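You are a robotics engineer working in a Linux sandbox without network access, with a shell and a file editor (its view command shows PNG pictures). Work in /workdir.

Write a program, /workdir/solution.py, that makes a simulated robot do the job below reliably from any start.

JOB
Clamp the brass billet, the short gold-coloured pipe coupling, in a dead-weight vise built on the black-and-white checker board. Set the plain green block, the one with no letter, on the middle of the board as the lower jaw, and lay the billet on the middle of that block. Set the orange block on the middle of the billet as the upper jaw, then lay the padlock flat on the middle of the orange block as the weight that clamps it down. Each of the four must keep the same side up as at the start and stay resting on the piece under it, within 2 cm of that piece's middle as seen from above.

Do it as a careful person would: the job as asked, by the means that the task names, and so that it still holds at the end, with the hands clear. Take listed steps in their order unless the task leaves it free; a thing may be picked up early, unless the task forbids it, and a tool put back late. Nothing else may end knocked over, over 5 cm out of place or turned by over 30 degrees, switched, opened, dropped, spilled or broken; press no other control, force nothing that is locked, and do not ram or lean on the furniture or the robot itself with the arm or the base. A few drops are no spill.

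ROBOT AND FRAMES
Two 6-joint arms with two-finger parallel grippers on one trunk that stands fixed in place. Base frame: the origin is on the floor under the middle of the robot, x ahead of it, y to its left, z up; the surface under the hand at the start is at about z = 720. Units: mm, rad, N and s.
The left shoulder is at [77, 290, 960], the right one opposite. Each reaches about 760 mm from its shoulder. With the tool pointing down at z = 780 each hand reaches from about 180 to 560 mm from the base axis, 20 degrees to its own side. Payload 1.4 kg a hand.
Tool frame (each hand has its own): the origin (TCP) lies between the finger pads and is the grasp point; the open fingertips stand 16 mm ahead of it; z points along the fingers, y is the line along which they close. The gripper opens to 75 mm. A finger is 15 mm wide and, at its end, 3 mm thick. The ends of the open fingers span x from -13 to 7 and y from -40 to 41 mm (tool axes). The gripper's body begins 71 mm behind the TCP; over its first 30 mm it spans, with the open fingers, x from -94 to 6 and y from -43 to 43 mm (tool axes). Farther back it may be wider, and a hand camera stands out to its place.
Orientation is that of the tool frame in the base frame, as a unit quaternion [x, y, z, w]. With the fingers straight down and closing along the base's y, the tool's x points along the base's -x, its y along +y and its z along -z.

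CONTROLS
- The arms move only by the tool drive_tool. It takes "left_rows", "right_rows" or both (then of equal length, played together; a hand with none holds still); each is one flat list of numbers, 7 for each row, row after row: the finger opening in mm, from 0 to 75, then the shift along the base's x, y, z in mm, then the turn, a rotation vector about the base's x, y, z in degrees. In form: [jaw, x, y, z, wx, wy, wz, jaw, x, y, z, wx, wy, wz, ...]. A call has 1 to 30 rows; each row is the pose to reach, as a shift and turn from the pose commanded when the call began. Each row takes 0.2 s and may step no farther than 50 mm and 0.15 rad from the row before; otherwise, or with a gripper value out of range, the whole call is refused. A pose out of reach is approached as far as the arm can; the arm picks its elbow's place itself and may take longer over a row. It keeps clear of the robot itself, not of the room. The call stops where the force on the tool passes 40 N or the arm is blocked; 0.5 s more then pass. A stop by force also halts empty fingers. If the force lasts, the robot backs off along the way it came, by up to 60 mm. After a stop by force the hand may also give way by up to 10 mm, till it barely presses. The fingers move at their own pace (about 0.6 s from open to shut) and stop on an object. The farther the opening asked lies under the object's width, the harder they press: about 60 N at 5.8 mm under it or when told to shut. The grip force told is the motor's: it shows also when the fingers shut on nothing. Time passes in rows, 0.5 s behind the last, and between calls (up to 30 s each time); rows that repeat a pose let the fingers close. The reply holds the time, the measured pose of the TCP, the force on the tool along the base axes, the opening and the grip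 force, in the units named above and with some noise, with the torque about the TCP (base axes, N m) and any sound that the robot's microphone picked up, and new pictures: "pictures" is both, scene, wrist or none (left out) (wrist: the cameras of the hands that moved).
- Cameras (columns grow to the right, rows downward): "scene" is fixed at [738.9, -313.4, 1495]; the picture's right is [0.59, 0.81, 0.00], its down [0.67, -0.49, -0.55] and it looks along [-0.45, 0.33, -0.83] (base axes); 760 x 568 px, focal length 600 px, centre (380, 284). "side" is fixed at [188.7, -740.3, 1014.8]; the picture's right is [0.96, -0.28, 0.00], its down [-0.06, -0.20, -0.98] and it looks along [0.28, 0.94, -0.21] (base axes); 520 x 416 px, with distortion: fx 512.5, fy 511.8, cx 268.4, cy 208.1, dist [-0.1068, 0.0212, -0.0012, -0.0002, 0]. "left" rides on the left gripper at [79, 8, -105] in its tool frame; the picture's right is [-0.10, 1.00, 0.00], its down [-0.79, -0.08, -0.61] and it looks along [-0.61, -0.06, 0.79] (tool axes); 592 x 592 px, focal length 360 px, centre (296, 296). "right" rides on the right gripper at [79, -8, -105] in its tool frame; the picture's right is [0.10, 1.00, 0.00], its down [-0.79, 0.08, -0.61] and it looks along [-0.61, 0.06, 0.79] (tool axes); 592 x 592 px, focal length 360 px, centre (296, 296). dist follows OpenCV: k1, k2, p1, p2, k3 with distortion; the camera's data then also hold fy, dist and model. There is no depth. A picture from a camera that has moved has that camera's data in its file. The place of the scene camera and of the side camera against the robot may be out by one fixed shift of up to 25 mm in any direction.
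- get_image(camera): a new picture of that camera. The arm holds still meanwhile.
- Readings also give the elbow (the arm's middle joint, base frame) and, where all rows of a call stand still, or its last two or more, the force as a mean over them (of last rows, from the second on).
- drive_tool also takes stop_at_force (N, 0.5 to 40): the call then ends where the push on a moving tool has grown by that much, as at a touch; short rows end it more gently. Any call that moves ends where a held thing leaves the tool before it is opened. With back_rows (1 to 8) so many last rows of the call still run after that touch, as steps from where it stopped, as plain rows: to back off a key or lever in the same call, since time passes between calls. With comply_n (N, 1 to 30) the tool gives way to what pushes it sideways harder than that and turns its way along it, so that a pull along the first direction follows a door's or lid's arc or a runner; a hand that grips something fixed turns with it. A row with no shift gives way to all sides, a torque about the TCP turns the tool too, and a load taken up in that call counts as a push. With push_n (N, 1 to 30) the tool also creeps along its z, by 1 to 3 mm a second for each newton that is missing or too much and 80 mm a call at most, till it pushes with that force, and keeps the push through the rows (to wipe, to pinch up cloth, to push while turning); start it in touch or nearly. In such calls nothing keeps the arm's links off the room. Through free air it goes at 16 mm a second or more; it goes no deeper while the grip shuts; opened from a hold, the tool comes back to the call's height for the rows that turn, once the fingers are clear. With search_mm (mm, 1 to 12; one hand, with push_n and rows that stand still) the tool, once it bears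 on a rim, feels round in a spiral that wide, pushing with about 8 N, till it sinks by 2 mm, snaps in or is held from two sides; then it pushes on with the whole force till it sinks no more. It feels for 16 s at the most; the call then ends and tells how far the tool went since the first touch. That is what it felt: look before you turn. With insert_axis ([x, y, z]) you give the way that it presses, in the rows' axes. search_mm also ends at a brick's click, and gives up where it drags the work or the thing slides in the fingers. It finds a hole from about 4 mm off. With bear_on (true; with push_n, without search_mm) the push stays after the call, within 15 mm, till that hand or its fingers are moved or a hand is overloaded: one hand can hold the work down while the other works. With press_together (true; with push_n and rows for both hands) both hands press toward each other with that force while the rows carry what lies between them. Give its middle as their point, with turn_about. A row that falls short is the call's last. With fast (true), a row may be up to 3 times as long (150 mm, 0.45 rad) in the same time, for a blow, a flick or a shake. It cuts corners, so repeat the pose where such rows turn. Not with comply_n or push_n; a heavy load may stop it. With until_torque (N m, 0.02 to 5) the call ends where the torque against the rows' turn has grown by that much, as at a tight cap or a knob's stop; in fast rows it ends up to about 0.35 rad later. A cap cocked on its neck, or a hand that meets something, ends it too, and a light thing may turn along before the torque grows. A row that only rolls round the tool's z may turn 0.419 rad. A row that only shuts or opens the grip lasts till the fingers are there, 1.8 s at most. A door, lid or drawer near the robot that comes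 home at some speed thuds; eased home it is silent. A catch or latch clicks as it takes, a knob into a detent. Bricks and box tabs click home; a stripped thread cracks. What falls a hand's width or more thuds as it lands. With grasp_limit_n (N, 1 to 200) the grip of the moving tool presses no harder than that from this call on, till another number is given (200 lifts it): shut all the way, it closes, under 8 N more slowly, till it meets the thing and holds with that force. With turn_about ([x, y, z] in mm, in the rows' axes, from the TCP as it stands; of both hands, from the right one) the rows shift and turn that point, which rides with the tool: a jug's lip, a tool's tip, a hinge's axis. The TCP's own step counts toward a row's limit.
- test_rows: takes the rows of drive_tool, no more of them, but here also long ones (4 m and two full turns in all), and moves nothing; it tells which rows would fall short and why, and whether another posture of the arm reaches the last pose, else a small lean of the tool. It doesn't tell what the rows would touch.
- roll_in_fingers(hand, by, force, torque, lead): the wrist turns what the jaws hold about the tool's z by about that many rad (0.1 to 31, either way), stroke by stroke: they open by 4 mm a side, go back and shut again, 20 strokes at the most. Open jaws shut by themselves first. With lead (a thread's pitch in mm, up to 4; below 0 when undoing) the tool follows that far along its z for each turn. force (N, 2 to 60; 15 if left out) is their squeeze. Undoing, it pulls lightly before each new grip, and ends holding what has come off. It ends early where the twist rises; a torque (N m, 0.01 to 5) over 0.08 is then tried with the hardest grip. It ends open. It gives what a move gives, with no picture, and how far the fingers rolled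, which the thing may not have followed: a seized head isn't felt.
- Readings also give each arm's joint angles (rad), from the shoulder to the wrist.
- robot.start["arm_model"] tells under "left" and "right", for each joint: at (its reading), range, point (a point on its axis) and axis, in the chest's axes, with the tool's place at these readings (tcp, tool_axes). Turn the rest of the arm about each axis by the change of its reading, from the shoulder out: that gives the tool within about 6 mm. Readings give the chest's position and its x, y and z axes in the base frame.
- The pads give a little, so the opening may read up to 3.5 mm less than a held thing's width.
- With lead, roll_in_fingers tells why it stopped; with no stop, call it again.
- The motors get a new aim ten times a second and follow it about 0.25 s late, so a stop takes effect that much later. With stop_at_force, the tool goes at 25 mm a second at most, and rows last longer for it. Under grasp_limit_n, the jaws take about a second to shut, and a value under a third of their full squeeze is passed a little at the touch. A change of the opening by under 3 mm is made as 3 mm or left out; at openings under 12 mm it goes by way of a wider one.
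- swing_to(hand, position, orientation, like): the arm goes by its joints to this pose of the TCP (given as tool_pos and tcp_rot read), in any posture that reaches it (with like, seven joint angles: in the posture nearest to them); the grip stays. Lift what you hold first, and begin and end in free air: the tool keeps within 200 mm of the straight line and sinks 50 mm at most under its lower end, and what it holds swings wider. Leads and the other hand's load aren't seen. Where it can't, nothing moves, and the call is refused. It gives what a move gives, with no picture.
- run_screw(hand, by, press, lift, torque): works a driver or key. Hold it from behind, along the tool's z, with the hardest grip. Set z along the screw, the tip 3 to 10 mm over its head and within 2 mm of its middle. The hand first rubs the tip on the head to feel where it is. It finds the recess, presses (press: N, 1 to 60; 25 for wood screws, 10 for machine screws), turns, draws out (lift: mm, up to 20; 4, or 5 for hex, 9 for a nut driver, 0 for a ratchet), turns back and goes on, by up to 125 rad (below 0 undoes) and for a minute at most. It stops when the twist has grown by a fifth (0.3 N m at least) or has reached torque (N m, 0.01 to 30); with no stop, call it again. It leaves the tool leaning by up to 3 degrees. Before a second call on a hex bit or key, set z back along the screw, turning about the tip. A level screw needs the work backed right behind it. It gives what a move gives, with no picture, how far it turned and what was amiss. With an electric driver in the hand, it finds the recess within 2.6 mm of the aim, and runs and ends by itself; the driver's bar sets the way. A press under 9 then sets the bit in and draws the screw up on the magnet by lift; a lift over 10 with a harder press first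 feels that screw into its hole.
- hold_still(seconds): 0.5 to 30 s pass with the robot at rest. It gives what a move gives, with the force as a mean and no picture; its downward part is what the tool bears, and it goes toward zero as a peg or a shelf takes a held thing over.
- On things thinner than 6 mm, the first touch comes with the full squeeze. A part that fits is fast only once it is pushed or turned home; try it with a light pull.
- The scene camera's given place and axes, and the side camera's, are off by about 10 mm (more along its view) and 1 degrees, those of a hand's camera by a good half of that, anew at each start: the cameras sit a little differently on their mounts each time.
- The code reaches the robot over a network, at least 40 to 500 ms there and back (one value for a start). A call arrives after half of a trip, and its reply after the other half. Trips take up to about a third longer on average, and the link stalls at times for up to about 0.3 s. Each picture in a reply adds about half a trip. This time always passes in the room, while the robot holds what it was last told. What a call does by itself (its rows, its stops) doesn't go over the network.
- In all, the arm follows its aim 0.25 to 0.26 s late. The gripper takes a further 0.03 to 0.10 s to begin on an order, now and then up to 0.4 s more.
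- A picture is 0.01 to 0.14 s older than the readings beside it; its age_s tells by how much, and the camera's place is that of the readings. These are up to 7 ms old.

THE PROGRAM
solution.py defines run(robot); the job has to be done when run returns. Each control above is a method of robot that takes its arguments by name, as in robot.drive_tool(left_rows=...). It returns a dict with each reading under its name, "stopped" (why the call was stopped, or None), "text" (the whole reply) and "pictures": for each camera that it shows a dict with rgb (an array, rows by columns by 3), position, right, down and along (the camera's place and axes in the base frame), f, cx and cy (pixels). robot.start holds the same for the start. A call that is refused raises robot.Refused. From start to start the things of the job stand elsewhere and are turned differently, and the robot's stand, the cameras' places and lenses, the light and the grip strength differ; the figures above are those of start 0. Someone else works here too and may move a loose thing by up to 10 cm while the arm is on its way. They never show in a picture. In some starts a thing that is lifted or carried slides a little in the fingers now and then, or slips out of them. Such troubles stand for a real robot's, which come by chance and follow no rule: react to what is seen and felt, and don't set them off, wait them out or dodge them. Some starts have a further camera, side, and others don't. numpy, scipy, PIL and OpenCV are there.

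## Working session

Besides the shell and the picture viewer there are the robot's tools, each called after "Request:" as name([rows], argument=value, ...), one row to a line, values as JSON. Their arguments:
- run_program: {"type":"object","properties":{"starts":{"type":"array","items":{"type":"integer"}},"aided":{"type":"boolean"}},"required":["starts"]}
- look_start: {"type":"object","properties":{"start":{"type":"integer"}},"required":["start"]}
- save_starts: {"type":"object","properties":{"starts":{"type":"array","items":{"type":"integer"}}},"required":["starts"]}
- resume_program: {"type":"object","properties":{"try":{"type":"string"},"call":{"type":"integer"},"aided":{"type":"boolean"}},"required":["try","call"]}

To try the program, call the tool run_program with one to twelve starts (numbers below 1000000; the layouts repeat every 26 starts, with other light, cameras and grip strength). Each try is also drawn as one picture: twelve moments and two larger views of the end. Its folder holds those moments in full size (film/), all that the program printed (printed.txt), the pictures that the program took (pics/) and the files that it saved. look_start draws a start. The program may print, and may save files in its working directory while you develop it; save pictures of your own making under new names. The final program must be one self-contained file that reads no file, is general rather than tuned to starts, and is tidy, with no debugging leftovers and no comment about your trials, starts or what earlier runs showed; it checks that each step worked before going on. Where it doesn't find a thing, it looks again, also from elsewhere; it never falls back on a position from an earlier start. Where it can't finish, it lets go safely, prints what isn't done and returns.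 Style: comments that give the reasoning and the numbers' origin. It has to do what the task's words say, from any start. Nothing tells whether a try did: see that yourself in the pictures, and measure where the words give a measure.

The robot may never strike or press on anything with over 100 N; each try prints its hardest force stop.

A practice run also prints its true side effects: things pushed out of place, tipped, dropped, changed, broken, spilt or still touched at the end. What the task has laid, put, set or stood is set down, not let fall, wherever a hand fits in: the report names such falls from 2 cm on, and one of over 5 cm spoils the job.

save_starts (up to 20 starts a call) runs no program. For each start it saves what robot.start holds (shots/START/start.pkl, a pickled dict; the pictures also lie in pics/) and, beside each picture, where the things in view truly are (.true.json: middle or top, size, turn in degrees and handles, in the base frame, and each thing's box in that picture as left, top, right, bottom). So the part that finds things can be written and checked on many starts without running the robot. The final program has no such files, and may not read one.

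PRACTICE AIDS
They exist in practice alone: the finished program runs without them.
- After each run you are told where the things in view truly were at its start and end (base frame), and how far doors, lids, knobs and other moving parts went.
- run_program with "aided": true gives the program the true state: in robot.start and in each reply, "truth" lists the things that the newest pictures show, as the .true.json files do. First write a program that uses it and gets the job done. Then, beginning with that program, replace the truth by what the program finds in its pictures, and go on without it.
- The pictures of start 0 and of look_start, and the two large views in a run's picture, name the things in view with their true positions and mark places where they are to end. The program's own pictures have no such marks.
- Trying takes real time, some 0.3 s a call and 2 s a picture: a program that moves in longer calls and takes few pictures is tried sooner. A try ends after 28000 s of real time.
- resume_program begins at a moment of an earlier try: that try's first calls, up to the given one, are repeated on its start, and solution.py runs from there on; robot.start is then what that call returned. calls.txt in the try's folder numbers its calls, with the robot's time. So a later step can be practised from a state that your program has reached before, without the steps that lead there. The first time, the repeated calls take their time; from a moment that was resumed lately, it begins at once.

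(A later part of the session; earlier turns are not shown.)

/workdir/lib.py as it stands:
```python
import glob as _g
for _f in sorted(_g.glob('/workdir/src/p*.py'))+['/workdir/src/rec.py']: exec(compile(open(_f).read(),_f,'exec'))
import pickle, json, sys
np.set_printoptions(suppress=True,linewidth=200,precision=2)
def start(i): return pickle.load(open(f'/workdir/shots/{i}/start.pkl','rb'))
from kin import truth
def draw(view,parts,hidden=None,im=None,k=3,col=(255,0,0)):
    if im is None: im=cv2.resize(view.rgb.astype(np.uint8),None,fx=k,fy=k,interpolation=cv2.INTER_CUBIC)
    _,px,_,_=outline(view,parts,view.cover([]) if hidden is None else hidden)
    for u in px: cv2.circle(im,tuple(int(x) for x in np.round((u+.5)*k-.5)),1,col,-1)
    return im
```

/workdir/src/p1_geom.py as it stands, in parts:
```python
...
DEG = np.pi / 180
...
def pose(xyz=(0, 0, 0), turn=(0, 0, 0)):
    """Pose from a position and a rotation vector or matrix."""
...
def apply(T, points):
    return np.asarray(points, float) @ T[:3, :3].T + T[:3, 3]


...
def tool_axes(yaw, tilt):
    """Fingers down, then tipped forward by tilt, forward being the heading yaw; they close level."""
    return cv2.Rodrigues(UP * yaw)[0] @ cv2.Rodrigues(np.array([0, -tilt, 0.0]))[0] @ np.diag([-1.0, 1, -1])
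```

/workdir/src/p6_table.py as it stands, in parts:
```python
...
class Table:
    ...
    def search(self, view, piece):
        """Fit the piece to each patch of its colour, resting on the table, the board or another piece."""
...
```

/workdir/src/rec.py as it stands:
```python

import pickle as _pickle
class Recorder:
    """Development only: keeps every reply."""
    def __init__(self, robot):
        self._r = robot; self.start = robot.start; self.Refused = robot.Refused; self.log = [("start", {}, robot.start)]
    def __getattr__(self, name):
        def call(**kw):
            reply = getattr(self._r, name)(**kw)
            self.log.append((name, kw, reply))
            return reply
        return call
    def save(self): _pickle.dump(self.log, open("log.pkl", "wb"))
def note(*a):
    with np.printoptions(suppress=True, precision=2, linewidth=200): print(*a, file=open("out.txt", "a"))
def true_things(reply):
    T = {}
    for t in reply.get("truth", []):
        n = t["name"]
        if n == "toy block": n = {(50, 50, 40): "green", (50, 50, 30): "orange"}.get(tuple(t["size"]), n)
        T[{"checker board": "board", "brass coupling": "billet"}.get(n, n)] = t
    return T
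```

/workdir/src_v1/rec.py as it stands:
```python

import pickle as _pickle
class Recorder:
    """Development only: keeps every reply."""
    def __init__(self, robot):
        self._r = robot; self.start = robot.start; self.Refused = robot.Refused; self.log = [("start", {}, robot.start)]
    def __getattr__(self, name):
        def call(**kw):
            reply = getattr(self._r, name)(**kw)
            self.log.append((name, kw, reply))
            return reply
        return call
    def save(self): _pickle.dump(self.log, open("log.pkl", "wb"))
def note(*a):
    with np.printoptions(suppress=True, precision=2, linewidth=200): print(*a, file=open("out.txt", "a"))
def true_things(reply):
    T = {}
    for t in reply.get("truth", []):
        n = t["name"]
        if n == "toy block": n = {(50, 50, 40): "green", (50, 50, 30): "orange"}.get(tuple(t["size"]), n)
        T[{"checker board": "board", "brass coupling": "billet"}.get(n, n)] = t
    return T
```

```bash
cd /workdir && cut -c1-260 runs/010_start9/out.txt | head -4; python3 - <<'E'
from lib import *
import re
for l in open('/workdir/runs/010_start9/out.txt'):
    t,y,z=map(int,l.split()[:3]); m=re.search(r'rows? (\d+)',l); w=re.search(r'(body|joint|reach|other)',l[l.find('('):] if '(' in l else l)
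    if not m: print(t,y,z,'ok'); continue
    x=420-10*(int(m.group(1))-1); T=pose([x,y,z],tool_axes(0,t*DEG))
    print(t,y,z,'x',x,'body' if 'body' in l else '-',apply(T,[[94,0,-120],[94,0,-90],[10,0,-215]])[:,[0,2]].round().ravel())
E
```

```text
5 0 750 left hand would fall short: row 3, 4, 5, 6, 7, 8, 9, 10, 11, 12, 13, 14, 15, 16, 17, 18, 19, 20, 21, 22, 23, 24, 25, 26, 27, 28, 29 (row 3: the arm would meet the other arm; short by 12.0 mm and 0.0 rad; no clear posture reaches the last pose from here
5 0 820 left hand would fall short: row 1, 2, 3, 4, 5, 6, 7, 8, 9, 10, 11, 12, 13, 14, 15, 16, 17, 18, 19, 20, 21, 22, 23, 24, 25, 26, 27, 28, 29 (row 1: the arm would meet the other arm; short by 13.0 mm and 0.0 rad; no clear posture reaches the last pose fro
5 0 890 left hand would fall short: row 1, 2, 3, 4, 5, 6, 7, 8, 9, 10, 11, 12, 13, 14, 15, 16, 17, 18, 19, 20, 21, 22, 23, 24, 25, 26, 27, 28, 29 (row 1: the arm would meet the other arm; short by 20.0 mm and 0.0 rad; another posture of the arm reaches the las
5 0 960 left hand would fall short: row 1, 2, 3, 4, 5, 6, 7, 8, 9, 10, 11, 12, 13, 14, 15, 16, 17, 18, 19, 20, 21, 22, 23, 24, 25, 26, 27, 28, 29 (row 1: joint 4 at its end (1 is at the shoulder); short by 33.0 mm and 0.017 rad; another posture of the arm reac
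5 0 750 x 400 - [296. 861. 299. 831. 371. 963.]
5 0 820 x 420 - [ 316.  931.  319.  901.  391. 1033.]
5 0 890 x 420 - [ 316. 1001.  319.  971.  391. 1103.]
5 0 960 x 420 - [ 316. 1071.  319. 1041.  391. 1173.]
5 130 750 x 260 body [156. 861. 159. 831. 231. 963.]
5 130 820 x 170 body [  66.  931.   69.  901.  141. 1033.]
5 130 890 ok
5 130 960 ok
5 290 750 x 260 body [156. 861. 159. 831. 231. 963.]
5 290 820 x 230 body [ 126.  931.  129.  901.  201. 1033.]
5 290 890 x 220 body [ 116. 1001.  119.  971.  191. 1103.]
5 290 960 x 150 body [  46. 1071.   49. 1041.  121. 1173.]
20 0 750 x 400 - [271. 831. 281. 802. 317. 949.]
20 0 820 x 420 - [ 291.  901.  301.  872.  337. 1019.]
20 0 890 x 420 - [ 291.  971.  301.  942.  337. 1089.]
20 0 960 x 420 - [ 291. 1041.  301. 1012.  337. 1159.]
20 130 750 x 290 body [161. 831. 171. 802. 207. 949.]
20 130 820 x 180 body [  51.  901.   61.  872.   97. 1019.]
20 130 890 ok
20 130 960 ok
20 290 750 x 290 body [161. 831. 171. 802. 207. 949.]
20 290 820 x 230 body [ 101.  901.  111.  872.  147. 1019.]
20 290 890 x 260 body [ 131.  971.  141.  942.  177. 1089.]
20 290 960 x 190 body [  61. 1041.   71. 1012.  107. 1159.]
35 0 750 x 420 - [274. 794. 291. 770. 288. 920.]
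35 0 820 x 420 - [274. 864. 291. 840. 288. 990.]
35 0 890 x 420 - [ 274.  934.  291.  910.  288. 1060.]
35 0 960 x 420 - [ 274. 1004.  291.  980.  288. 1130.]
35 130 750 x 310 body [164. 794. 181. 770. 178. 920.]
35 130 820 x 300 body [154. 864. 171. 840. 168. 990.]
35 130 890 ok
35 130 960 ok
35 290 750 x 310 body [164. 794. 181. 770. 178. 920.]
35 290 820 x 300 body [154. 864. 171. 840. 168. 990.]
35 290 890 x 270 body [ 124.  934.  141.  910.  138. 1060.]
35 290 960 x 250 body [ 104. 1004.  121.  980.  118. 1130.]
45 0 750 x 420 - [269. 768. 290. 747. 261. 895.]
45 0 820 x 420 - [269. 838. 290. 817. 261. 965.]
45 0 890 x 420 - [ 269.  908.  290.  887.  261. 1035.]
45 0 960 x 420 - [ 269.  978.  290.  957.  261. 1105.]
45 130 750 x 290 body [139. 768. 160. 747. 131. 895.]
45 130 820 x 320 body [169. 838. 190. 817. 161. 965.]
45 130 890 ok
45 130 960 ok
45 290 750 x 290 - [139. 768. 160. 747. 131. 895.]
45 290 820 x 320 body [169. 838. 190. 817. 161. 965.]
45 290 890 x 270 body [ 119.  908.  140.  887.  111. 1035.]
45 290 960 x 280 body [ 129.  978.  150.  957.  121. 1105.]
```

```bash
cd /workdir && wc -l src/*.py && cat build.sh && cat src/p1_geom.py src/p2_shapes.py
```

```text
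   56 src/dev.py
   73 src/p1_geom.py
   71 src/p2_shapes.py
  164 src/p3_view.py
  197 src/p4_arm.py
  106 src/p5_board.py
  215 src/p6_table.py
  103 src/p7_plan.py
  340 src/p8_job.py
   22 src/rec.py
 1347 total
#!/bin/sh
cd /workdir
if [ "$1" = final ]; then cat src/p*.py > solution.py; else cat src/p*.py src/rec.py src/dev.py $1 > solution.py; fi
python3 -m py_compile solution.py
import contextlib
import itertools

import cv2
import numpy as np
from scipy.optimize import least_squares
from scipy.spatial import ConvexHull
from scipy.spatial.transform import Rotation

DEG = np.pi / 180
UP = np.array([0.0, 0.0, 1.0])
TABLE = 720.0


# ---------------------------------------------------------------- poses (4 x 4 matrices, mm)

def pose(xyz=(0, 0, 0), turn=(0, 0, 0)):
    """Pose from a position and a rotation vector or matrix."""
    T = np.eye(4)
    turn = np.asarray(turn, float)
    T[:3, :3] = turn if turn.ndim == 2 else cv2.Rodrigues(turn)[0]
    T[:3, 3] = xyz
    return T


def inv(T):
    return pose(-T[:3, :3].T @ T[:3, 3], T[:3, :3].T)


def apply(T, points):
    return np.asarray(points, float) @ T[:3, :3].T + T[:3, 3]


def rotvec(R):
    return Rotation.from_matrix(R).as_rotvec()


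def nearest_rotation(M):
    u, _, vt = np.linalg.svd(M)
    return u @ vt


def difference(A, B):
    """Shift and turn, in base axes, that take pose B to pose A."""
    return np.r_[A[:3, 3] - B[:3, 3], rotvec(A[:3, :3] @ B[:3, :3].T)]


def moved(T, step):
    """T shifted by step[:3] and turned about its own origin by step[3:], in base axes."""
    step = np.r_[step, 0, 0, 0][:6].astype(float)
    return pose(T[:3, 3] + step[:3], cv2.Rodrigues(step[3:])[0] @ T[:3, :3])


def level(xyz, yaw):
    return pose(xyz, (0, 0, yaw))


def yaw_of(T):
    return np.arctan2(T[1, 0] - T[0, 1], T[0, 0] + T[1, 1])


def lean_of(T):
    return np.arccos(np.clip(T[2, 2], -1, 1))


def wrap(angle, period=2 * np.pi):
    return (angle + period / 2) % period - period / 2


def tool_axes(yaw, tilt):
    """Fingers down, then tipped forward by tilt, forward being the heading yaw; they close level."""
    return cv2.Rodrigues(UP * yaw)[0] @ cv2.Rodrigues(np.array([0, -tilt, 0.0]))[0] @ np.diag([-1.0, 1, -1])


# ---------------------------------------------------------------- shapes (unions of convex parts)

def rounded_box(size, corner, edge):
    """Box about the origin, its upright edges rounded by corner and the others by edge."""
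    x, y, z = np.array(size) / 2
    points = []
    for a, b in itertools.product(np.linspace(0, np.pi / 2, 5), np.linspace(0, np.pi / 2, 4)):
        r = corner - edge + edge * np.cos(b)
        points.append([x - corner + r * np.cos(a), y - corner + r * np.sin(a), z - edge + edge * np.sin(b)])
    return np.concatenate([np.array(points) * s for s in itertools.product((-1, 1), repeat=3)])


def box_corners(low, high):
    return np.array(list(itertools.product(*zip(low, high))), float)


def finger_parts(opening):
    """Tip and root of both fingers in the tool frame, measured in the hand cameras' pictures."""
    knee = [[6.5, 7.7, -11.5], [6.5, 0, -11.5], [-4.5, 0, 16]]
    tip = np.array(knee + [[6.5, 0, 16], [6.5, 2.7, 16], [-3, 2.7, 16]])
    root = np.array(knee + [[6.5, 25.9, -55], [6.5, 0, -55], [-64, 0, -55]])
    return [(part + [0, opening / 2, 0]) * [1, side, 1] for side in (1, -1) for part in (tip, root)]


# What the hand camera sees of the fingers' bases and the gripper's body.
PALM = box_corners((-94, -70, -100), (8, 70, -50))

def hex_nut(y0, y1, flats, chamfer):
    """Hexagon along y with a corner up, its corners turned off at both ends."""
    a = np.arange(24) * np.pi / 12
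    r = flats / 2 / np.cos(a % (np.pi / 3) - np.pi / 6)
    cut = chamfer * (r - r.min()) / np.ptp(r)
    rings = [(y0 + 0 * a, r.min()), (y0 + cut, r), (y1 - cut, r), (y1 + 0 * a, r.min())]
    return np.concatenate([np.c_[k * np.sin(a), y, k * np.cos(a)] for y, k in rings])


def tube(y0, y1, radius):
    a = np.arange(24) * np.pi / 12
    return np.concatenate([np.c_[radius * np.sin(a), y + 0 * a, radius * np.cos(a)] for y in (y0, y1)])


class Piece:
    """One of the four. Its origin is its balance point, at half height; the fingers close along its y.

    parts is what shows in its material's colour, low and high bound all of it, and that
    outline repeats when it is turned by period.
    """

    def __init__(self, name, material, parts, low, high, period):
        self.name, self.material, self.parts, self.period = name, material, parts, period
        self.box = box_corners(low, high)
        self.width, self.height = high[1] - low[1], high[2] - low[2]
        self.shape = (material, parts)

    def at(self, T):
        return [apply(T, part) for part in self.parts]


# Sizes as measured in the hand cameras' pictures, with the board's squares for scale.
GREEN = Piece("green block", "green", [rounded_box((50, 50, 40), 5, 4.5)], (-25, -25, -20), (25, 25, 20), np.pi / 2)
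BILLET = Piece("billet", "brass", [hex_nut(10.6, 26, 26.8, 1.2), hex_nut(-26, -10.6, 26.8, 1.2),
                                   hex_nut(-3.4, 3.4, 24.1, 0.7), tube(-10.6, 10.6, 10.6)],
               (-15.5, -26, -13.5), (15.5, 26, 13.5), np.pi)
ORANGE = Piece("orange block", "orange", [rounded_box((50, 50, 30), 5, 4.5)], (-25, -25, -15), (25, 25, 15), np.pi / 2)
# The steel shackle sticks out along x, and draws the balance point 3 mm out of the brass body's middle.
PADLOCK = Piece("padlock", "brass", [rounded_box((36, 40, 15.3), 4.4, 2) - [3, 0, 0]], (-21, -20, -7.6), (41, 20, 7.6), np.pi)
SHACKLE = np.array([[28 + 10 * np.cos(a), 10 * np.sin(a), 0] for a in np.linspace(-2, 2, 15)])
PIECES = [GREEN, BILLET, ORANGE, PADLOCK]
```

```bash
cd /workdir && cat src/p3_view.py src/p4_arm.py
```

```text
# ---------------------------------------------------------------- pictures

class View:
    """A picture with its camera's pose, and how much each pixel looks like each material."""

    def __init__(self, picture, camera, fingers=()):
        self.camera, self.to_camera = camera, inv(camera)
        self.f = picture["f"]
        self.centre = np.array([picture["cx"], picture["cy"]]) - 0.5
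        self.rgb = picture["rgb"].astype(np.float32)
        self.grey = self.rgb.mean(axis=2)
        self.fingers = list(fingers)
        # Logarithms of colour ratios don't depend on brightness, and the pale table gives
        # the camera's colour cast. As (red/green, green/blue), green paint then lies near
        # (-0.55, 0.37), orange paint near (0.48, 0.6), brass near (0.15, 0.35).
        self.log = log = np.log(cv2.GaussianBlur(self.rgb, (0, 0), 0.7) + 10)
        rg, gb = log[..., 0] - log[..., 1], log[..., 1] - log[..., 2]
        pale = (self.grey >= np.percentile(self.grey, 60)) & (np.hypot(rg, gb) < 0.3)
        rg, gb = rg - np.median(rg[pale]), gb - np.median(gb[pale])
        self.white = float(np.median(self.grey[pale]))
        self.masks = {
            "green": ramp(-rg, 0.05, 0.45),
            "orange": ramp(rg, 0.2, 0.42),
            "brass": ramp(gb, 0.05, 0.3) * ramp(rg, -0.15, -0.02) * ramp(-rg, -0.42, -0.28),
            "bin": ramp(-rg - gb, 0.06, 0.18) * (self.grey > 0.3 * self.white),
            "dark": ramp(-self.grey / self.white, -0.75, -0.35),
        }

    def project(self, points):
        p = apply(self.to_camera, points)
        return self.f * p[..., :2] / np.maximum(p[..., 2:], 1.0) + self.centre

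    def on_plane(self, pixels, z):
        """Where the rays of these pixels meet the level plane at height z (NaN if they don't)."""
        xy = (np.asarray(pixels, float) - self.centre) / self.f
        ray = np.concatenate([xy, np.ones_like(xy[..., :1])], axis=-1) @ self.camera[:3, :3].T
        drop = np.where(ray[..., 2:] < -0.03, ray[..., 2:], np.nan)
        return self.camera[:3, 3] + ray * (z - self.camera[2, 3]) / drop

    def within(self, pixels, margin=0):
        size = np.array(self.grey.shape[::-1])
        return np.all((pixels >= margin) & (pixels <= size - 1 - margin), axis=-1)

    def cover(self, parts, grow=0):
        """Mask of the pixels that these convex parts (in the base frame) take up."""
        mask = np.zeros(self.grey.shape, np.uint8)
        for part in parts:
            if apply(self.to_camera, part)[:, 2].min() > 5:
                hull = cv2.convexHull(np.round(self.project(part) * 8).astype(np.int32))
                cv2.fillConvexPoly(mask, hull, 1, shift=3)
        return cv2.dilate(mask, np.ones((2 * grow + 1,) * 2, np.uint8)) if grow else mask


def ramp(x, low, high):
    return np.clip((x - low) / (high - low), 0, 1).astype(np.float32)


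def sample(image, pixels):
    xy = np.atleast_3d(pixels).astype(np.float32) if pixels.ndim == 3 else pixels[None].astype(np.float32)
    values = cv2.remap(image, xy, None, cv2.INTER_LINEAR, borderMode=cv2.BORDER_REPLICATE)
    return values if pixels.ndim == 3 else values[0]


def outline(view, parts, hidden):
    """Points on the silhouette of a union of convex parts, every 3 px.

    Gives them in space and in the picture, their outward normals, and the share of the
    silhouette that is neither hidden nor out of the picture.
    """
    rims, hulls = [], []
    for part in parts:
        flat = view.project(part)
        ring = cv2.convexHull(flat.astype(np.float32), returnPoints=False)[:, 0]
        if cv2.contourArea(flat[ring].astype(np.float32), oriented=True) < 0:
            ring = ring[::-1]
        side = np.roll(flat[ring], -1, axis=0) - flat[ring]
        length = np.linalg.norm(side, axis=1) + 1e-9
        normal = np.c_[side[:, 1], -side[:, 0]] / length[:, None]
        run = np.r_[0, np.cumsum(length)]
        at = np.arange(1.5, run[-1], max(3.0, run[-1] / 400))
        k = np.searchsorted(run, at) - 1
        share = ((at - run[k]) / length[k])[:, None]
        rims.append((part[ring[k]] * (1 - share) + part[np.roll(ring, -1)[k]] * share, normal[k]))
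        hulls.append((normal, np.sum(normal * flat[ring], axis=1)))
    points, normals = (np.concatenate(x) for x in zip(*rims))
    pixels = view.project(points)
    outer = np.ones(len(points), bool)
    for normal, offset in hulls:
        outer &= ((pixels + 2.5 * normals) @ normal.T - offset).max(axis=1) > 0
    seen = outer & view.within(pixels, 4) & (apply(view.to_camera, points)[:, 2] > 20)
    if seen.any():
        seen &= sample(hidden, pixels) == 0
    return points[seen], pixels[seen], normals[seen], seen.sum() / max(outer.sum(), 1)


def find_edges(view, material, pixels, normals, reach):
    """Along each normal, the distance in px to the edge, how clear it is, and how clearly the material ends there.

    From afar the material's mask picks the edge. From near any change of colour counts too, since
    brass mirrors its neighbours and paint goes grey in the hand's shadow. The steepest change,
    which the mask's thresholds don't bias, then places the edge to a fraction of a pixel.
    """
    along = np.arange(-2 * reach - 10, 2 * reach + 11) * 0.5
    line = pixels[:, None] + along[None, :, None] * normals[:, None]
    kernel = np.r_[np.ones(7), 0, -np.ones(7)][None].astype(np.float32) / 7
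    step = score = cv2.filter2D(sample(view.masks[material], line), -1, kernel)
    if reach <= 6:
        change = np.linalg.norm(cv2.filter2D(sample(view.log, line), -1, kernel[:, 4:-4] * 7 / 3), axis=2)
        score = step + 0.6 * change / (change + 0.3)
    rows = np.arange(len(pixels))
    best = np.where(np.abs(along) <= reach, score - 0.25 * np.abs(along) / max(reach, 6), -9).argmax(axis=1)
    colour = sample(view.rgb, line)
    slope = np.zeros_like(step)
    slope[:, 1:-1] = np.sum((colour[:, 2:] - colour[:, :-2]) ** 2, axis=2)
    near = np.abs(along - along[best][:, None]) <= 1.5
    peak = np.where(near, slope, -1).argmax(axis=1)
    weight = np.where(np.abs(along - along[peak][:, None]) <= 1.0, slope, 0) + 1e-9
    return weight @ along / weight.sum(axis=1), ramp(score[rows, best], 0.1, 0.4), ramp(step[rows, best], 0.1, 0.4)


class Fit:
    """A fitted pose, with the shares of the outline that are in view, on an edge, and on the material's edge."""

    def __init__(self, T, seen=0.0, edged=0.0, match=0.0):
        self.T, self.seen, self.edged, self.match = T, seen, edged, match


def fit(view, shapes, guess, spread, hiders=(), reach=16, axes=np.eye(3)):
    """Move a rigid set of (material, convex parts) from the guess till its outline meets the picture's.

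    spread holds the guess's standard deviations: shift in mm and turn in rad, along the given axes.
    Later shapes may hide earlier ones, and hiders (convex parts in the base frame) hide all.
    """
    T, result = guess, Fit(guess)
    both = np.kron(np.eye(2), axes)
    prior = both @ np.diag(1 / np.square(spread)) @ both.T
    fixed = view.cover(hiders, 3)
    for radius in [r for r in (40, 40, 26, 26, 16, 16, 10, 10, 6, 6, 4, 3, 3, 3) if r <= reach]:
        hidden, found, seen = fixed, [], []
        for k, (material, parts) in reversed(list(enumerate(shapes))):
            parts = [apply(T, part) for part in parts]
            points, pixels, normals, share = outline(view, parts, hidden)
            seen.append(share)
            if len(points):
                found.append((points, normals) + find_edges(view, material, pixels, normals, radius))
            if k:
                hidden = hidden | view.cover(parts, 3)
        if sum(len(f[0]) for f in found) < 10:
            return Fit(guess)
        points, normals, miss, clear, ends = (np.concatenate(x) for x in zip(*found))
        p = apply(view.to_camera, points)
        pull = np.c_[normals, -np.sum(normals * p[:, :2], axis=1) / p[:, 2]] * view.f / p[:, 2:]
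        pull = pull @ view.camera[:3, :3].T
        J = np.c_[pull, np.cross(points - T[:3, 3], pull)]
        step, drift = np.zeros(6), difference(guess, T)
        for scale in (radius / 2, radius / 3, radius / 4):
            weight = clear / (1 + ((miss - J @ step) / scale) ** 2) ** 2 / max(1.0, scale) ** 2
            step = np.linalg.solve(J.T @ (J * weight[:, None]) + prior, J.T @ (weight * miss) + prior @ drift)
        T = moved(T, step)
        met = np.abs(miss - J @ step) < 1.5
        result = Fit(T, max(seen), np.mean(met & (clear > 0.5)), np.mean(met & (ends > 0.5)))
    return result


# ---------------------------------------------------------------- one arm

class Trouble(Exception):
    """A step did not work; the caller looks again and tries anew."""


class Arm:
    """Kinematics and motion of one arm. All poses are true ones, not those that the motors read."""

    JOINTS = [0, 1, 3, 4, 5, 6]   # the third of the seven listed joints is fixed
    # The two joints that gravity doesn't hold to one side have play: the link trails the motor by this much.
    PLAY = np.array([0.19, 0, 0, 0, 0, 0.09]) * DEG
    # Friction stops each motor this far short of its command (commanded less read angles).
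    LAG = np.array([0.2, 0.68, 0.45, 0.32, 0.32, 0.3]) * DEG
    # A joint turns back only for a move of this size, which is about a millimetre at the tool.
    LEAST = np.array([0.15, 0.2, 0.25, 0.4, 0.4, 0.4]) * DEG

    def __init__(self, robot, side):
        self.robot, self.side = robot, side
        model, chest = robot.start["arm_model"][side], np.array(robot.start["chest position"])
        self.zero = np.array(model["at"])[self.JOINTS]
        self.limits = np.array(model["range"])[self.JOINTS].T
        self.points = np.array(model["point"])[self.JOINTS] + chest
        self.axes = np.array(model["axis"])[self.JOINTS]
        self.axes /= np.linalg.norm(self.axes, axis=1)[:, None]
        self.tool_at_zero = pose(model["tcp"] + chest, nearest_rotation(np.array(model["tool_axes"]).T))
        self.base = self.points[0, :2]
        # Six joint offsets, the sag of the three joints that bear the arm, and the lean of its stand.
        self.errors = np.zeros(11)
        self.lead = np.zeros(6)   # the way each joint last turned, from -1 to 1
        self.bias = np.zeros(6)   # what a load takes from the command, learnt move by move
        self.jaw = 75.0
        self.read(robot.start)
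        self.command = self.reading
        self.mount = inv(self.reading) @ camera_pose(robot.start["pictures"][side])

    def chain(self, q):
        """The tool's pose, and a point on each joint's axis and its direction."""
        R, t, points, axes = np.eye(3), np.zeros(3), [], []
        for point, axis, angle in zip(self.points, self.axes, q - self.zero):
            points.append(R @ point + t)
            axes.append(R @ axis)
            R = R @ cv2.Rodrigues(axis * angle)[0]
            t = points[-1] - R @ point
        return pose(t, R) @ self.tool_at_zero, np.array(points), np.array(axes)

    def solve(self, T, q):
        """Joint angles for the tool pose T, by damped Newton steps from q; None if out of reach."""
        for _ in range(30):
            now, points, axes = self.chain(q)
            turn = cv2.Rodrigues(T[:3, :3] @ now[:3, :3].T)[0][:, 0]
            miss = np.r_[T[:3, 3] - now[:3, 3], 200 * turn]
            if miss @ miss < 1e-3:
                return q
            J = np.vstack([np.cross(axes, now[:3, 3] - points).T, 200 * axes.T])
            step = np.linalg.solve(J.T @ J + 20 * np.eye(6), J.T @ miss)
            q = np.clip(q + step * min(1.0, 0.5 / np.abs(step).max()), *self.limits)
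        return None

    def heading(self, point):
        return np.arctan2(point[1] - self.base[1], point[0] - self.base[0])

    def posture(self, T):
        """Joint angles for T, or None where they would lie at a joint's end or the elbow is near straight."""
        if np.linalg.norm(apply(T, [-43, 0, -166]) - self.points[1]) > 620:
            return None
        turn = self.heading(apply(T, [-43, 0, -166])) * self.axes[0, 2]
        q = self.solve(inv(self.stand(self.errors)) @ T, np.array([turn, 0.7, 1.4, 0.7, np.pi / 2, 0.0]))
        if q is None:
            return None
        read = q - self.error(q, self.errors)
        roomy = np.all((read > self.limits[0] + 0.05) & (read < self.limits[1] - 0.05))
        # The elbow is straight at 0.24 rad; near that, friction's dead band grows large at the tool.
        return q if roomy and min(q[2], read[2]) > 0.55 else None

    def error(self, q, errors):
        """True minus read joint angles. The sag goes with the tool's lever about the joint."""
        T, points, axes = self.chain(q)
        lever = np.sum(np.cross(UP, T[:3, 3] - points[1:4]) * axes[1:4], axis=1) / 500
        return errors[:6] + np.r_[0, errors[6:9] * lever, 0, 0]

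    def stand(self, errors):
        return pose(self.points[0], (errors[9], errors[10], 0)) @ pose(-self.points[0])

    def true_pose(self, q, errors):
        return self.stand(errors) @ self.chain(q + self.error(q, errors))[0]

    def read(self, reply):
        self.reading = pose(reply[self.side + "_tool_pos"], Rotation.from_quat(reply[self.side + "_tcp_rot"]).as_matrix())
        q = np.array(reply[self.side + "_joint angles"])[self.JOINTS]
        finer = self.solve(self.reading, q)
        self.q = (q if finer is None else finer) - self.PLAY * self.lead
        self.opening = reply[self.side + "_opening"]
        self.grip_force = reply[self.side + "_finger_force"]

    @property
    def tool(self):
        return self.true_pose(self.q, self.errors)

    def drive(self, commands, jaws):
        """Send poses in the motors' terms, 30 rows to a call. Tells whether all were run through."""
        for k in range(0, len(commands), 30):
            rows = []
            for T, jaw in zip(commands[k:k + 30], jaws[k:k + 30]):
                step = difference(T, self.command)
                rows += [float(x) for x in (jaw, *step[:3], *step[3:] / DEG)]
            reply = self.robot.drive_tool(**{self.side + "_rows": rows}, pictures="none")
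            self.read(reply)
            self.command, self.jaw = T, jaw
            if reply["stopped"] or "out of reach" in reply["text"]:
                self.command, self.lead = self.reading, np.zeros(6)
                return False
        return True

    def follow(self, path, pace=28.0):
        """Move through these poses at up to pace mm a row, each joint led by its lag. Ends about 1.5 mm off."""
        q = self.q + self.error(self.q, self.errors)
        commands = []
        for T in timed([self.tool] + list(path), pace):
            ahead = self.solve(inv(self.stand(self.errors)) @ T, q)
            if ahead is None:
                raise Trouble("a pose is out of reach")
            self.lead = np.clip(self.lead + 2 * (ahead - q) / self.LEAST, -1, 1)
            q = ahead
            wanted = q - self.error(q, self.errors)
            commands.append(self.chain(wanted + self.bias + (self.LAG + self.PLAY) * self.lead)[0])
        commands = within_row_limits([self.command] + commands) + commands[-1:]
        if not self.drive(commands, [self.jaw] * len(commands)):
            raise Trouble(f"the {self.side} arm was stopped")
        # Over half of a miss is chance, so only the rest is made up for in the next move.
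        self.bias += 0.4 * np.clip(wanted - self.q, -DEG, DEG)

    def set_jaw(self, *openings):
        """Go through these openings, a row each, and wait for the fingers."""
        jaws = list(openings) + [openings[-1]] * 2
        if not self.drive([self.command] * len(jaws), jaws):
            raise Trouble(f"the {self.side} gripper was stopped")

    def picture(self):
        """A picture after a still row, so that the arm is at rest and the readings fit it."""
        reply = self.robot.drive_tool(**{self.side + "_rows": [float(self.jaw)] + [0.0] * 6}, pictures="wrist")
        self.read(reply)
        return reply["pictures"][self.side]

    def look(self):
        return self.view(self.picture(), self.q)

    def view(self, picture, q):
        T = self.true_pose(q, self.errors)
        return View(picture, T @ self.mount, [apply(T, part) for part in finger_parts(self.opening) + [PALM]])

    def find_mount(self, pictures):
        """Correct the camera's place on the hand (some 5 mm off) by the open fingers' outline."""
        fits = [fit(View(picture, self.mount), [("dark", finger_parts(75.0))], np.eye(4),
                    [5, 5, 5] + [0.5 * DEG] * 3, [PALM + [4, 0, 8]], reach=40) for picture in pictures]
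        steps = [difference(f.T, np.eye(4)) for f in fits if f.match > 0.7]
        if not steps:
            raise Trouble(f"the {self.side} camera does not show its fingers clearly")
        self.mount = inv(moved(np.eye(4), np.median(steps, axis=0))) @ self.mount


def camera_pose(picture):
    return pose(picture["position"], nearest_rotation(np.array([picture[k] for k in ("right", "down", "along")]).T))


def between(A, B, share):
    return moved(A, difference(B, A) * share)


def span(A, B):
    """Length of a move in mm; a radian counts as 300 mm, which is the ratio of a row's limits."""
    step = difference(B, A)
    return max(np.linalg.norm(step[:3]), 300 * np.linalg.norm(step[3:]))


def timed(path, pace):
    """One pose a row along the path, starting and ending slowly so that the soft arm doesn't swing."""
    run = np.r_[0, np.cumsum([span(A, B) + 1e-6 for A, B in zip(path, path[1:])])]
    for count in itertools.count(1):
        k = np.arange(count)
        speeds = np.minimum(pace, np.minimum(5 * 2.0 ** np.minimum(k, 5), 1.5 * 2.0 ** np.minimum(k[::-1], 5)))
        if speeds.sum() >= run[-1]:
            break
    places = np.interp(np.cumsum(speeds) / speeds.sum() * run[-1], run, np.arange(len(path)))
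    legs = np.minimum(places.astype(int), len(path) - 2)
    return [between(path[leg], path[leg + 1], place - leg) for leg, place in zip(legs, places)]


def within_row_limits(poses):
    """The poses after the first, with more put in where a step would be too long for a row."""
    rows = []
    for A, B in zip(poses, poses[1:]):
        count = int(span(A, B) // 42) + 1
        rows += [between(A, B, (k + 1) / count) for k in range(count)]
    return rows
```

```bash
cd /workdir && cat src/p5_board.py src/p6_table.py
```

```text
# ---------------------------------------------------------------- the board, and calibration on it

BOARD_SIZE = np.array([130.0, 100.0, 10.0])
BOARD_TOP = TABLE + BOARD_SIZE[2]
# Inner corners of the 8 x 6 squares of 14 mm that its label names. The pattern's middle is within
# 3 mm of the board's, and is taken for it.
BOARD_CORNERS = np.array([[14.0 * x, 14.0 * y, 0] for y in range(-2, 3) for x in range(-3, 4)])


def find_board(view, hiders=()):
    """The board's pose (of its top's middle), or None, by matching the pattern in a plan view of 2 mm a pixel.

    hiders are convex parts that cover some of it; three tenths of the pattern have to show.
    """
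    x, y = np.meshgrid(np.arange(240.0, 760, 2), np.arange(-460.0, 460, 2))
    grid = np.dstack([x, y, np.full_like(x, BOARD_TOP)])
    pixels = view.project(grid)
    seen = (view.within(pixels) & (sample(view.cover(view.fingers + list(hiders), 4), pixels) == 0)).astype(np.float32)
    plan = sample(view.grey, pixels) / view.white
    ink = np.clip((cv2.blur(plan, (14, 14)) - plan) / 0.12, -1, 1) * seen
    u, v = np.meshgrid(*[np.arange(-72.0, 73, 2)] * 2)
    best, board = 0, None
    for yaw in np.arange(0, 180, 3) * DEG:
        a, b = u * np.cos(yaw) + v * np.sin(yaw), v * np.cos(yaw) - u * np.sin(yaw)
        pattern = np.sin(a * np.pi / 14) * np.sin(b * np.pi / 14) * (np.abs(a) < 56) * (np.abs(b) < 42)
        pattern /= np.abs(pattern).sum()
        score = cv2.filter2D(ink, -1, pattern, borderType=cv2.BORDER_CONSTANT)
        shown = cv2.filter2D(seen, -1, np.abs(pattern), borderType=cv2.BORDER_CONSTANT)
        # The squares in view agree to over 0.9 in a true match, and to about 0.7 in one that is a square off.
        _, merit, _, (col, row) = cv2.minMaxLoc((score - 0.75 * shown) * (shown > 0.3))
        if merit > best:
            best, board = merit, level(grid[row, col], yaw)
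    return board


def in_work_area(points):
    """Whether points lie where either hand could get at them."""
    return (points[..., 0] > 230) & (points[..., 0] < 720) & (np.abs(points[..., 1]) < 480)


def board_in_camera(view):
    """Pose of the pattern's middle in the camera's frame, z out of its face; None unless all of it shows."""
    big = cv2.resize(view.grey.astype(np.uint8), None, fx=2, fy=2, interpolation=cv2.INTER_CUBIC)
    found, corners = cv2.findChessboardCornersSB(big, (7, 5), flags=cv2.CALIB_CB_ACCURACY)
    if not found:
        return None
    corners = (corners.reshape(-1, 2) + 0.5) / 2 - 0.5
    K = np.array([[view.f, 0, view.centre[0]], [0, view.f, view.centre[1]], [0, 0, 1]])
    _, turn, shift = cv2.solvePnP(BOARD_CORNERS, corners, K, None, flags=cv2.SOLVEPNP_IPPE)
    _, turn, shift = cv2.solvePnP(BOARD_CORNERS, corners, K, None, turn, shift, True)
    if np.abs(cv2.projectPoints(BOARD_CORNERS, turn, shift, K, None)[0][:, 0] - corners).max() > 1.0:
        return None
    T = pose(shift[:, 0], turn[:, 0])
    return T if T[:3, 2] @ T[:3, 3] < 0 else T @ pose(turn=(np.pi, 0, 0))


def fit_arm_errors(arms, sights):
    """Joint errors that make all sights (arm, read angles, board in camera) show one level board.

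    Gives each arm's errors, the board's pose, and each sight's misfit in standard deviations.
    """
    def misfits(x):
        board, out = level([x[0], x[1], BOARD_TOP], x[2]), []
        for arm, q, seen in sights:
            k = 3 + 14 * arms.index(arm)
            T = arm.true_pose(q, x[k:k + 11]) @ arm.mount @ pose(turn=x[k + 11:k + 14]) @ seen
            # The joints' play leaves about 1 mm and 0.2 degrees. The pattern looks alike half turned.
            out.append(np.r_[T[:3, 3] - board[:3, 3], np.r_[T[:2, 2], wrap(yaw_of(T) - x[2], np.pi)] / (0.2 * DEG)])
        return np.array(out)

    arm, q, seen = sights[0]
    first = arm.true_pose(q, arm.errors) @ arm.mount @ seen
    spread = np.tile(np.r_[[2.5] * 6, [1.0] * 5, [0.3] * 3] * DEG, len(arms))
    x = least_squares(lambda x: np.r_[misfits(x).ravel(), x[3:] / spread],
                      np.r_[first[:2, 3], yaw_of(first), 0 * spread], x_scale=np.r_[10, 10, DEG, spread]).x
    return x[3:].reshape(-1, 14), level([x[0], x[1], BOARD_TOP], x[2]), np.sqrt(np.mean(misfits(x) ** 2, axis=1))


def aimed(arm, point, yaw, elevation, distance, off_tool=16 * DEG):
    """Tool pose whose camera sees the point from this heading, elevation and distance.

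    The line of sight is off_tool from the tool's z: 16 degrees is well clear of the fingertips (at 31).
    """
    T = pose(turn=tool_axes(yaw, np.pi / 2 - elevation - off_tool))
    sight = np.r_[np.cos(elevation) * np.array([np.cos(yaw), np.sin(yaw)]), -np.sin(elevation)]
    return moved(T, np.asarray(point) - distance * sight - apply(T, arm.mount[:3, 3]))


def calibration_poses(arm, middle):
    """Poses above the bins' rims that look at the board, with joint angles as different as can be.

    The first six come in the order of the wrist's roll, which keeps the way short; four are spare.
    """
    options = []
    for turn, elevation, distance in itertools.product((-35, -18, 0, 18, 35), (40, 50, 60, 70), (260, 320, 400)):
        T = aimed(arm, middle, arm.heading(middle) + turn * DEG, elevation * DEG, distance)
        q = arm.posture(T) if T[2, 3] > 900 and T[0, 3] > 280 else None
        if q is not None:
            options.append((T, q))
    chosen = options[len(options) // 2:][:1]
    while 0 < len(chosen) < 10:
        chosen.append(max(options, key=lambda option: min(np.linalg.norm(option[1] - q) for _, q in chosen)))
    return [T for T, q in sorted(chosen[:6], key=lambda option: option[1][5]) + chosen[6:]]


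# ---------------------------------------------------------------- what stands where

BIN_RIM = 857.0   # height of the bins behind the board, triangulated from the hand cameras' pictures
NEAR = 280.0      # an outline's size tells its distance to about 1 %, which within this range beats the arm's model


def height_doubt(distance):
    """How far, in mm, a picture from this distance may correct the height of a thing."""
    return 4.0 if distance < NEAR else 0.5


def faces(points):
    """The planes (normal, offset) that bound the points' convex hull."""
    return np.unique(ConvexHull(points).equations.round(4), axis=0)


def skin(part):
    """Points on the surface of a convex part, under a centimetre apart."""
    points = []
    for a, b, c in part[ConvexHull(part).simplices]:
        n = int(max(np.linalg.norm([a - b, b - c, c - a], axis=1)) // 8) + 1
        points += [a + (b - a) * i / n + (c - a) * j / n for i in range(n + 1) for j in range(n + 1 - i)]
    points = np.array(points)
    return np.r_[part, points[np.unique(np.round(points / 8), axis=0, return_index=True)[1]]]


FINGER_SKIN = np.concatenate([skin(part) for part in finger_parts(0.0)[:2]])
# The gripper's body, the wrist, the camera's stalk and the camera.
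HAND_SKIN = np.concatenate([skin(box_corners(low, high)) for low, high in [
    ((-94, -70, -100), (8, 70, -55)), ((-115, -45, -215), (10, 45, -100)),
    ((8, -15, -130), (80, 15, -95)), ((64, -24, -120), (94, 24, -90))]])


def hand_skin(opening):
    finger = FINGER_SKIN + [0, opening / 2, 0]
    return np.r_[HAND_SKIN, finger, finger * [1, -1, 1]]


def clearance(points, obstacles):
    """Least distance from the points to the obstacles; near their corners it errs on the low side."""
    return min(((points @ planes[:, :3].T + planes[:, 3]).max(axis=1).min() for planes in obstacles), default=1e3)


class Table:
    """What is known of the things on the table, kept up to date from the hand cameras' pictures."""

    def __init__(self):
        self.board = None
        self.bins = []
        self.places = {}    # piece -> pose
        self.stack = []     # the pieces that have been seen to sit right, from the board up
        self.seen = set()   # the pieces, and "board", that the latest picture showed clearly
        self.lost_at = {}   # piece -> the point where it was last
        self.spots = []     # where things have stood, so that the table is known to be there

    def map_bins(self, view):
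        """The bins' blue-grey insides are seen through their rims, which gives the rims' outlines."""
        mask = (view.masks["bin"] > 0.5) & (view.cover(view.fingers, 8) == 0)
        mask = cv2.morphologyEx(mask.astype(np.uint8), cv2.MORPH_OPEN, np.ones((7, 7), np.uint8))
        for contour in cv2.findContours(mask, cv2.RETR_EXTERNAL, cv2.CHAIN_APPROX_NONE)[0]:
            rim = view.on_plane(contour[:, 0], BIN_RIM)[:, :2]
            rim = rim[np.linalg.norm(rim, axis=1) < 1000].astype(np.float32)
            if len(rim) > 150 and cv2.contourArea(contour) > 2500:
                rim = cv2.approxPolyDP(cv2.convexHull(rim), 3, True)[:, 0]
                # 10 mm are added all round for a clip on the rim.
                self.bins.append(faces([[x, y, z] for x, y in rim for z in (TABLE - 50, BIN_RIM)]) - [0, 0, 0, 10])

    def obstacles(self, without=(), above=0):
        """The bins, and the things that rise over the given height, as lists of planes."""
        boxes = [apply(T, piece.box) for piece, T in self.places.items() if piece not in without]
        if self.board is not None:
            boxes.append(apply(self.board, box_corners(BOARD_SIZE * [-0.5, -0.5, -1], BOARD_SIZE * [0.5, 0.5, 0])))
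        return [faces(box) for box in boxes if box[:, 2].max() > above + 7] + self.bins

    def hiders(self, view, pieces=(), T=None):
        """What may hide these pieces at T: the fingers, and other pieces nearer to the camera."""
        def distance(P):
            return np.inf if P is None else np.linalg.norm(P[:3, 3] - view.camera[:3, 3])
        return view.fingers + [apply(P, piece.box) for piece, P in self.places.items()
                               if piece not in pieces and distance(P) < distance(T)]

    def seat(self):
        """The point on which the next piece has to be centred."""
        if not self.stack:
            return self.board[:3, 3].copy()
        top = self.places[self.stack[-1]][:3, 3] + UP * self.stack[-1].height / 2
        if BILLET in self.stack:
            # The billet is the narrow support, so all above it is balanced over its middle.
            top[:2] = self.places[BILLET][:2, 3]
        return top

    def due(self):
        """The piece whose turn it is, or None."""
        return next((piece for piece in PIECES if piece not in self.stack), None)

    def offset(self, piece):
        """How far the piece is beside the seat, and its underside above it."""
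        step = self.places[piece][:3, 3] - UP * piece.height / 2 - self.seat()
        return np.linalg.norm(step[:2]), step[2]

    def on_seat(self, piece, within):
        aside, gap = self.offset(piece)
        return aside < within and abs(gap) < 7

    def forget(self, piece):
        if piece in self.places:
            self.lost_at[piece] = self.places.pop(piece)[:3, 3]
        self.stack = list(itertools.takewhile(lambda other: other is not piece, self.stack))

    def free_spots(self, piece):
        """Points on the table with room for the piece. The table is convex, so it is there between known spots."""
        obstacles = self.obstacles([piece])
        spots = [np.r_[a + (b - a) * share, TABLE] for a, b in itertools.combinations(self.spots, 2) for share in (0, 0.35, 0.65, 1)]
        return [spot for spot in np.unique(np.round(spots), axis=0) if clearance(spot[None], obstacles) > 55]

    def update(self, view, held=None):
        """Follow the things in this picture, forget those that have left their place, and look for the lost."""
        self.seen = set()
        pile, due = list(self.stack), self.due()
        if due in self.places and due is not held and self.on_seat(due, 20):
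            pile.append(due)
        piles = [[piece] for piece in PIECES if piece in self.places and piece not in pile + [held]] + [pile]
        for pile in filter(None, piles):
            self.track(view, pile)
        for pile in piles:
            for k, piece in enumerate(pile):
                # What bears a piece that is seen at its height is there too, however it looks in that shade.
                if self.seen.isdisjoint(pile[k:]) and self.is_gone(view, piece):
                    self.forget(piece)
        for piece in PIECES:
            if piece not in self.places:
                self.search(view, piece)
        if not self.stack:
            board = find_board(view, self.hiders(view))
            if board is not None:
                self.board = board
                self.seen.add("board")

    def track(self, view, pile):
        """Fit pieces that rest on one another: first as one body, then each at the height that this gives it."""
        base = self.places[pile[0]]
        base, relative = level(base[:3, 3], yaw_of(base)), []
        for k, piece in enumerate(pile):
            T = inv(base) @ self.places[piece]
            height = sum(other.height for other in pile[:k]) + (piece.height - pile[0].height) / 2
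            relative.append(level([T[0, 3], T[1, 3], height], yaw_of(T)))
        distance = np.linalg.norm(base[:3, 3] - view.camera[:3, 3])
        # Seen from another posture, a thing seems up to a centimetre off.
        whole = fit(view, [(piece.material, piece.at(T)) for piece, T in zip(pile, relative)], base,
                    [8, 8, height_doubt(distance), 0.5 * DEG, 0.5 * DEG, 6 * DEG],
                    self.hiders(view, pile, base), reach=max(12 * view.f / distance, 10))
        if whole.seen < 0.4 or whole.match < (0.6 if len(pile) == 1 else 0.45):
            return
        self.places.update({piece: whole.T @ T for piece, T in zip(pile, relative)})
        for piece in pile:
            T = self.places[piece]
            single = whole if len(pile) == 1 else fit(view, [piece.shape], T, [3, 3, 0.05, 0.1 * DEG, 0.1 * DEG, 4 * DEG],
                                                      self.hiders(view, [piece], T), reach=10)
            if single.seen >= 0.4 and single.match >= 0.6:
                self.seen.add(piece)
                if single.seen > 0.5 and distance < NEAR:
                    self.places[piece] = single.T

    def is_gone(self, view, piece):
        """Whether most of the piece's place is in view and yet shows hardly any of its colour."""
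        T = self.places[piece]
        if not view.within(view.project(T[:3, 3]), 10):
            return False
        whole = view.cover(piece.at(T)) > 0
        shown = whole & (view.cover(self.hiders(view, [piece], T), 3) == 0)
        return shown.sum() > 0.6 * whole.sum() > 0 and np.mean(view.masks[piece.material][shown] > 0.4) < 0.2

    def search(self, view, piece):
        """Fit the piece to each patch of its colour, resting on the table, the board or another piece."""
        taken = view.fingers + [part for other, T in self.places.items()
                                if other.material == piece.material for part in other.at(T)]
        mask = ((view.masks[piece.material] > 0.4) & (view.cover(taken, 3) == 0)).astype(np.uint8)
        mask = cv2.morphologyEx(mask, cv2.MORPH_OPEN, np.ones((2, 2), np.uint8))
        count, _, stats, middles = cv2.connectedComponentsWithStats(
            cv2.morphologyEx(mask, cv2.MORPH_CLOSE, np.ones((7, 7), np.uint8)))
        supports = [(TABLE, np.zeros(2), np.inf), (BOARD_TOP, self.board[:2, 3], 75)]
        supports += [(T[2, 3] + other.height / 2, T[:2, 3], 30) for other, T in self.places.items()]
        fits = []
        for k, (height, middle, radius) in itertools.product(range(1, count), supports):
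            spot = view.on_plane(middles[k], height + piece.height / 2)
            if (stats[k, cv2.CC_STAT_AREA] > 150 and in_work_area(spot) and np.linalg.norm(spot[:2] - middle) < radius
                    and clearance(spot[None], self.bins) > 0):
                for yaw in np.arange(0, piece.period, 22.5 * DEG):
                    T = level(spot, yaw)
                    doubt = height_doubt(np.linalg.norm(spot - view.camera[:3, 3]))
                    fits.append(fit(view, [piece.shape], T, [10, 10, doubt, 0.5 * DEG, 0.5 * DEG, 15 * DEG],
                                    self.hiders(view, [piece], T)))
        best = max(fits, key=lambda f: f.seen * f.match, default=None)
        # The right shape meets about 0.9 of its outline, the other brass one about 0.4.
        if best is not None and best.seen * best.match > 0.65:
            T = turned_to_shackle(view, best.T) if piece is PADLOCK else best.T
            if T is not None:
                self.places[piece] = T
                self.seen.add(piece)


def turned_to_shackle(view, T):
    """Of the padlock body's four quarter turns, the one with the shackle's edges all along its arc, or None."""
    grey = cv2.GaussianBlur(view.grey / view.white, (0, 0), 0.8)
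    size = int(7 * view.f / np.linalg.norm(T[:3, 3] - view.camera[:3, 3])) | 1
    busy = cv2.morphologyEx(grey, cv2.MORPH_GRADIENT, np.ones((size, size), np.uint8))
    busy[view.cover(PADLOCK.at(T) + view.fingers, size // 2 + 1) > 0] = 0
    body = PADLOCK.parts[0].mean(axis=0)
    turns = [T @ pose(body, UP * k * np.pi / 2) @ pose(-body) for k in range(4)]
    arcs = [view.project(apply(P, SHACKLE)) for P in turns]
    scores = [np.median(sample(busy, arc) * view.within(arc)) for arc in arcs]
    second, first = np.sort(scores)[-2:]
    return turns[np.argmax(scores)] if first > max(0.2, 1.5 * second) else None
```

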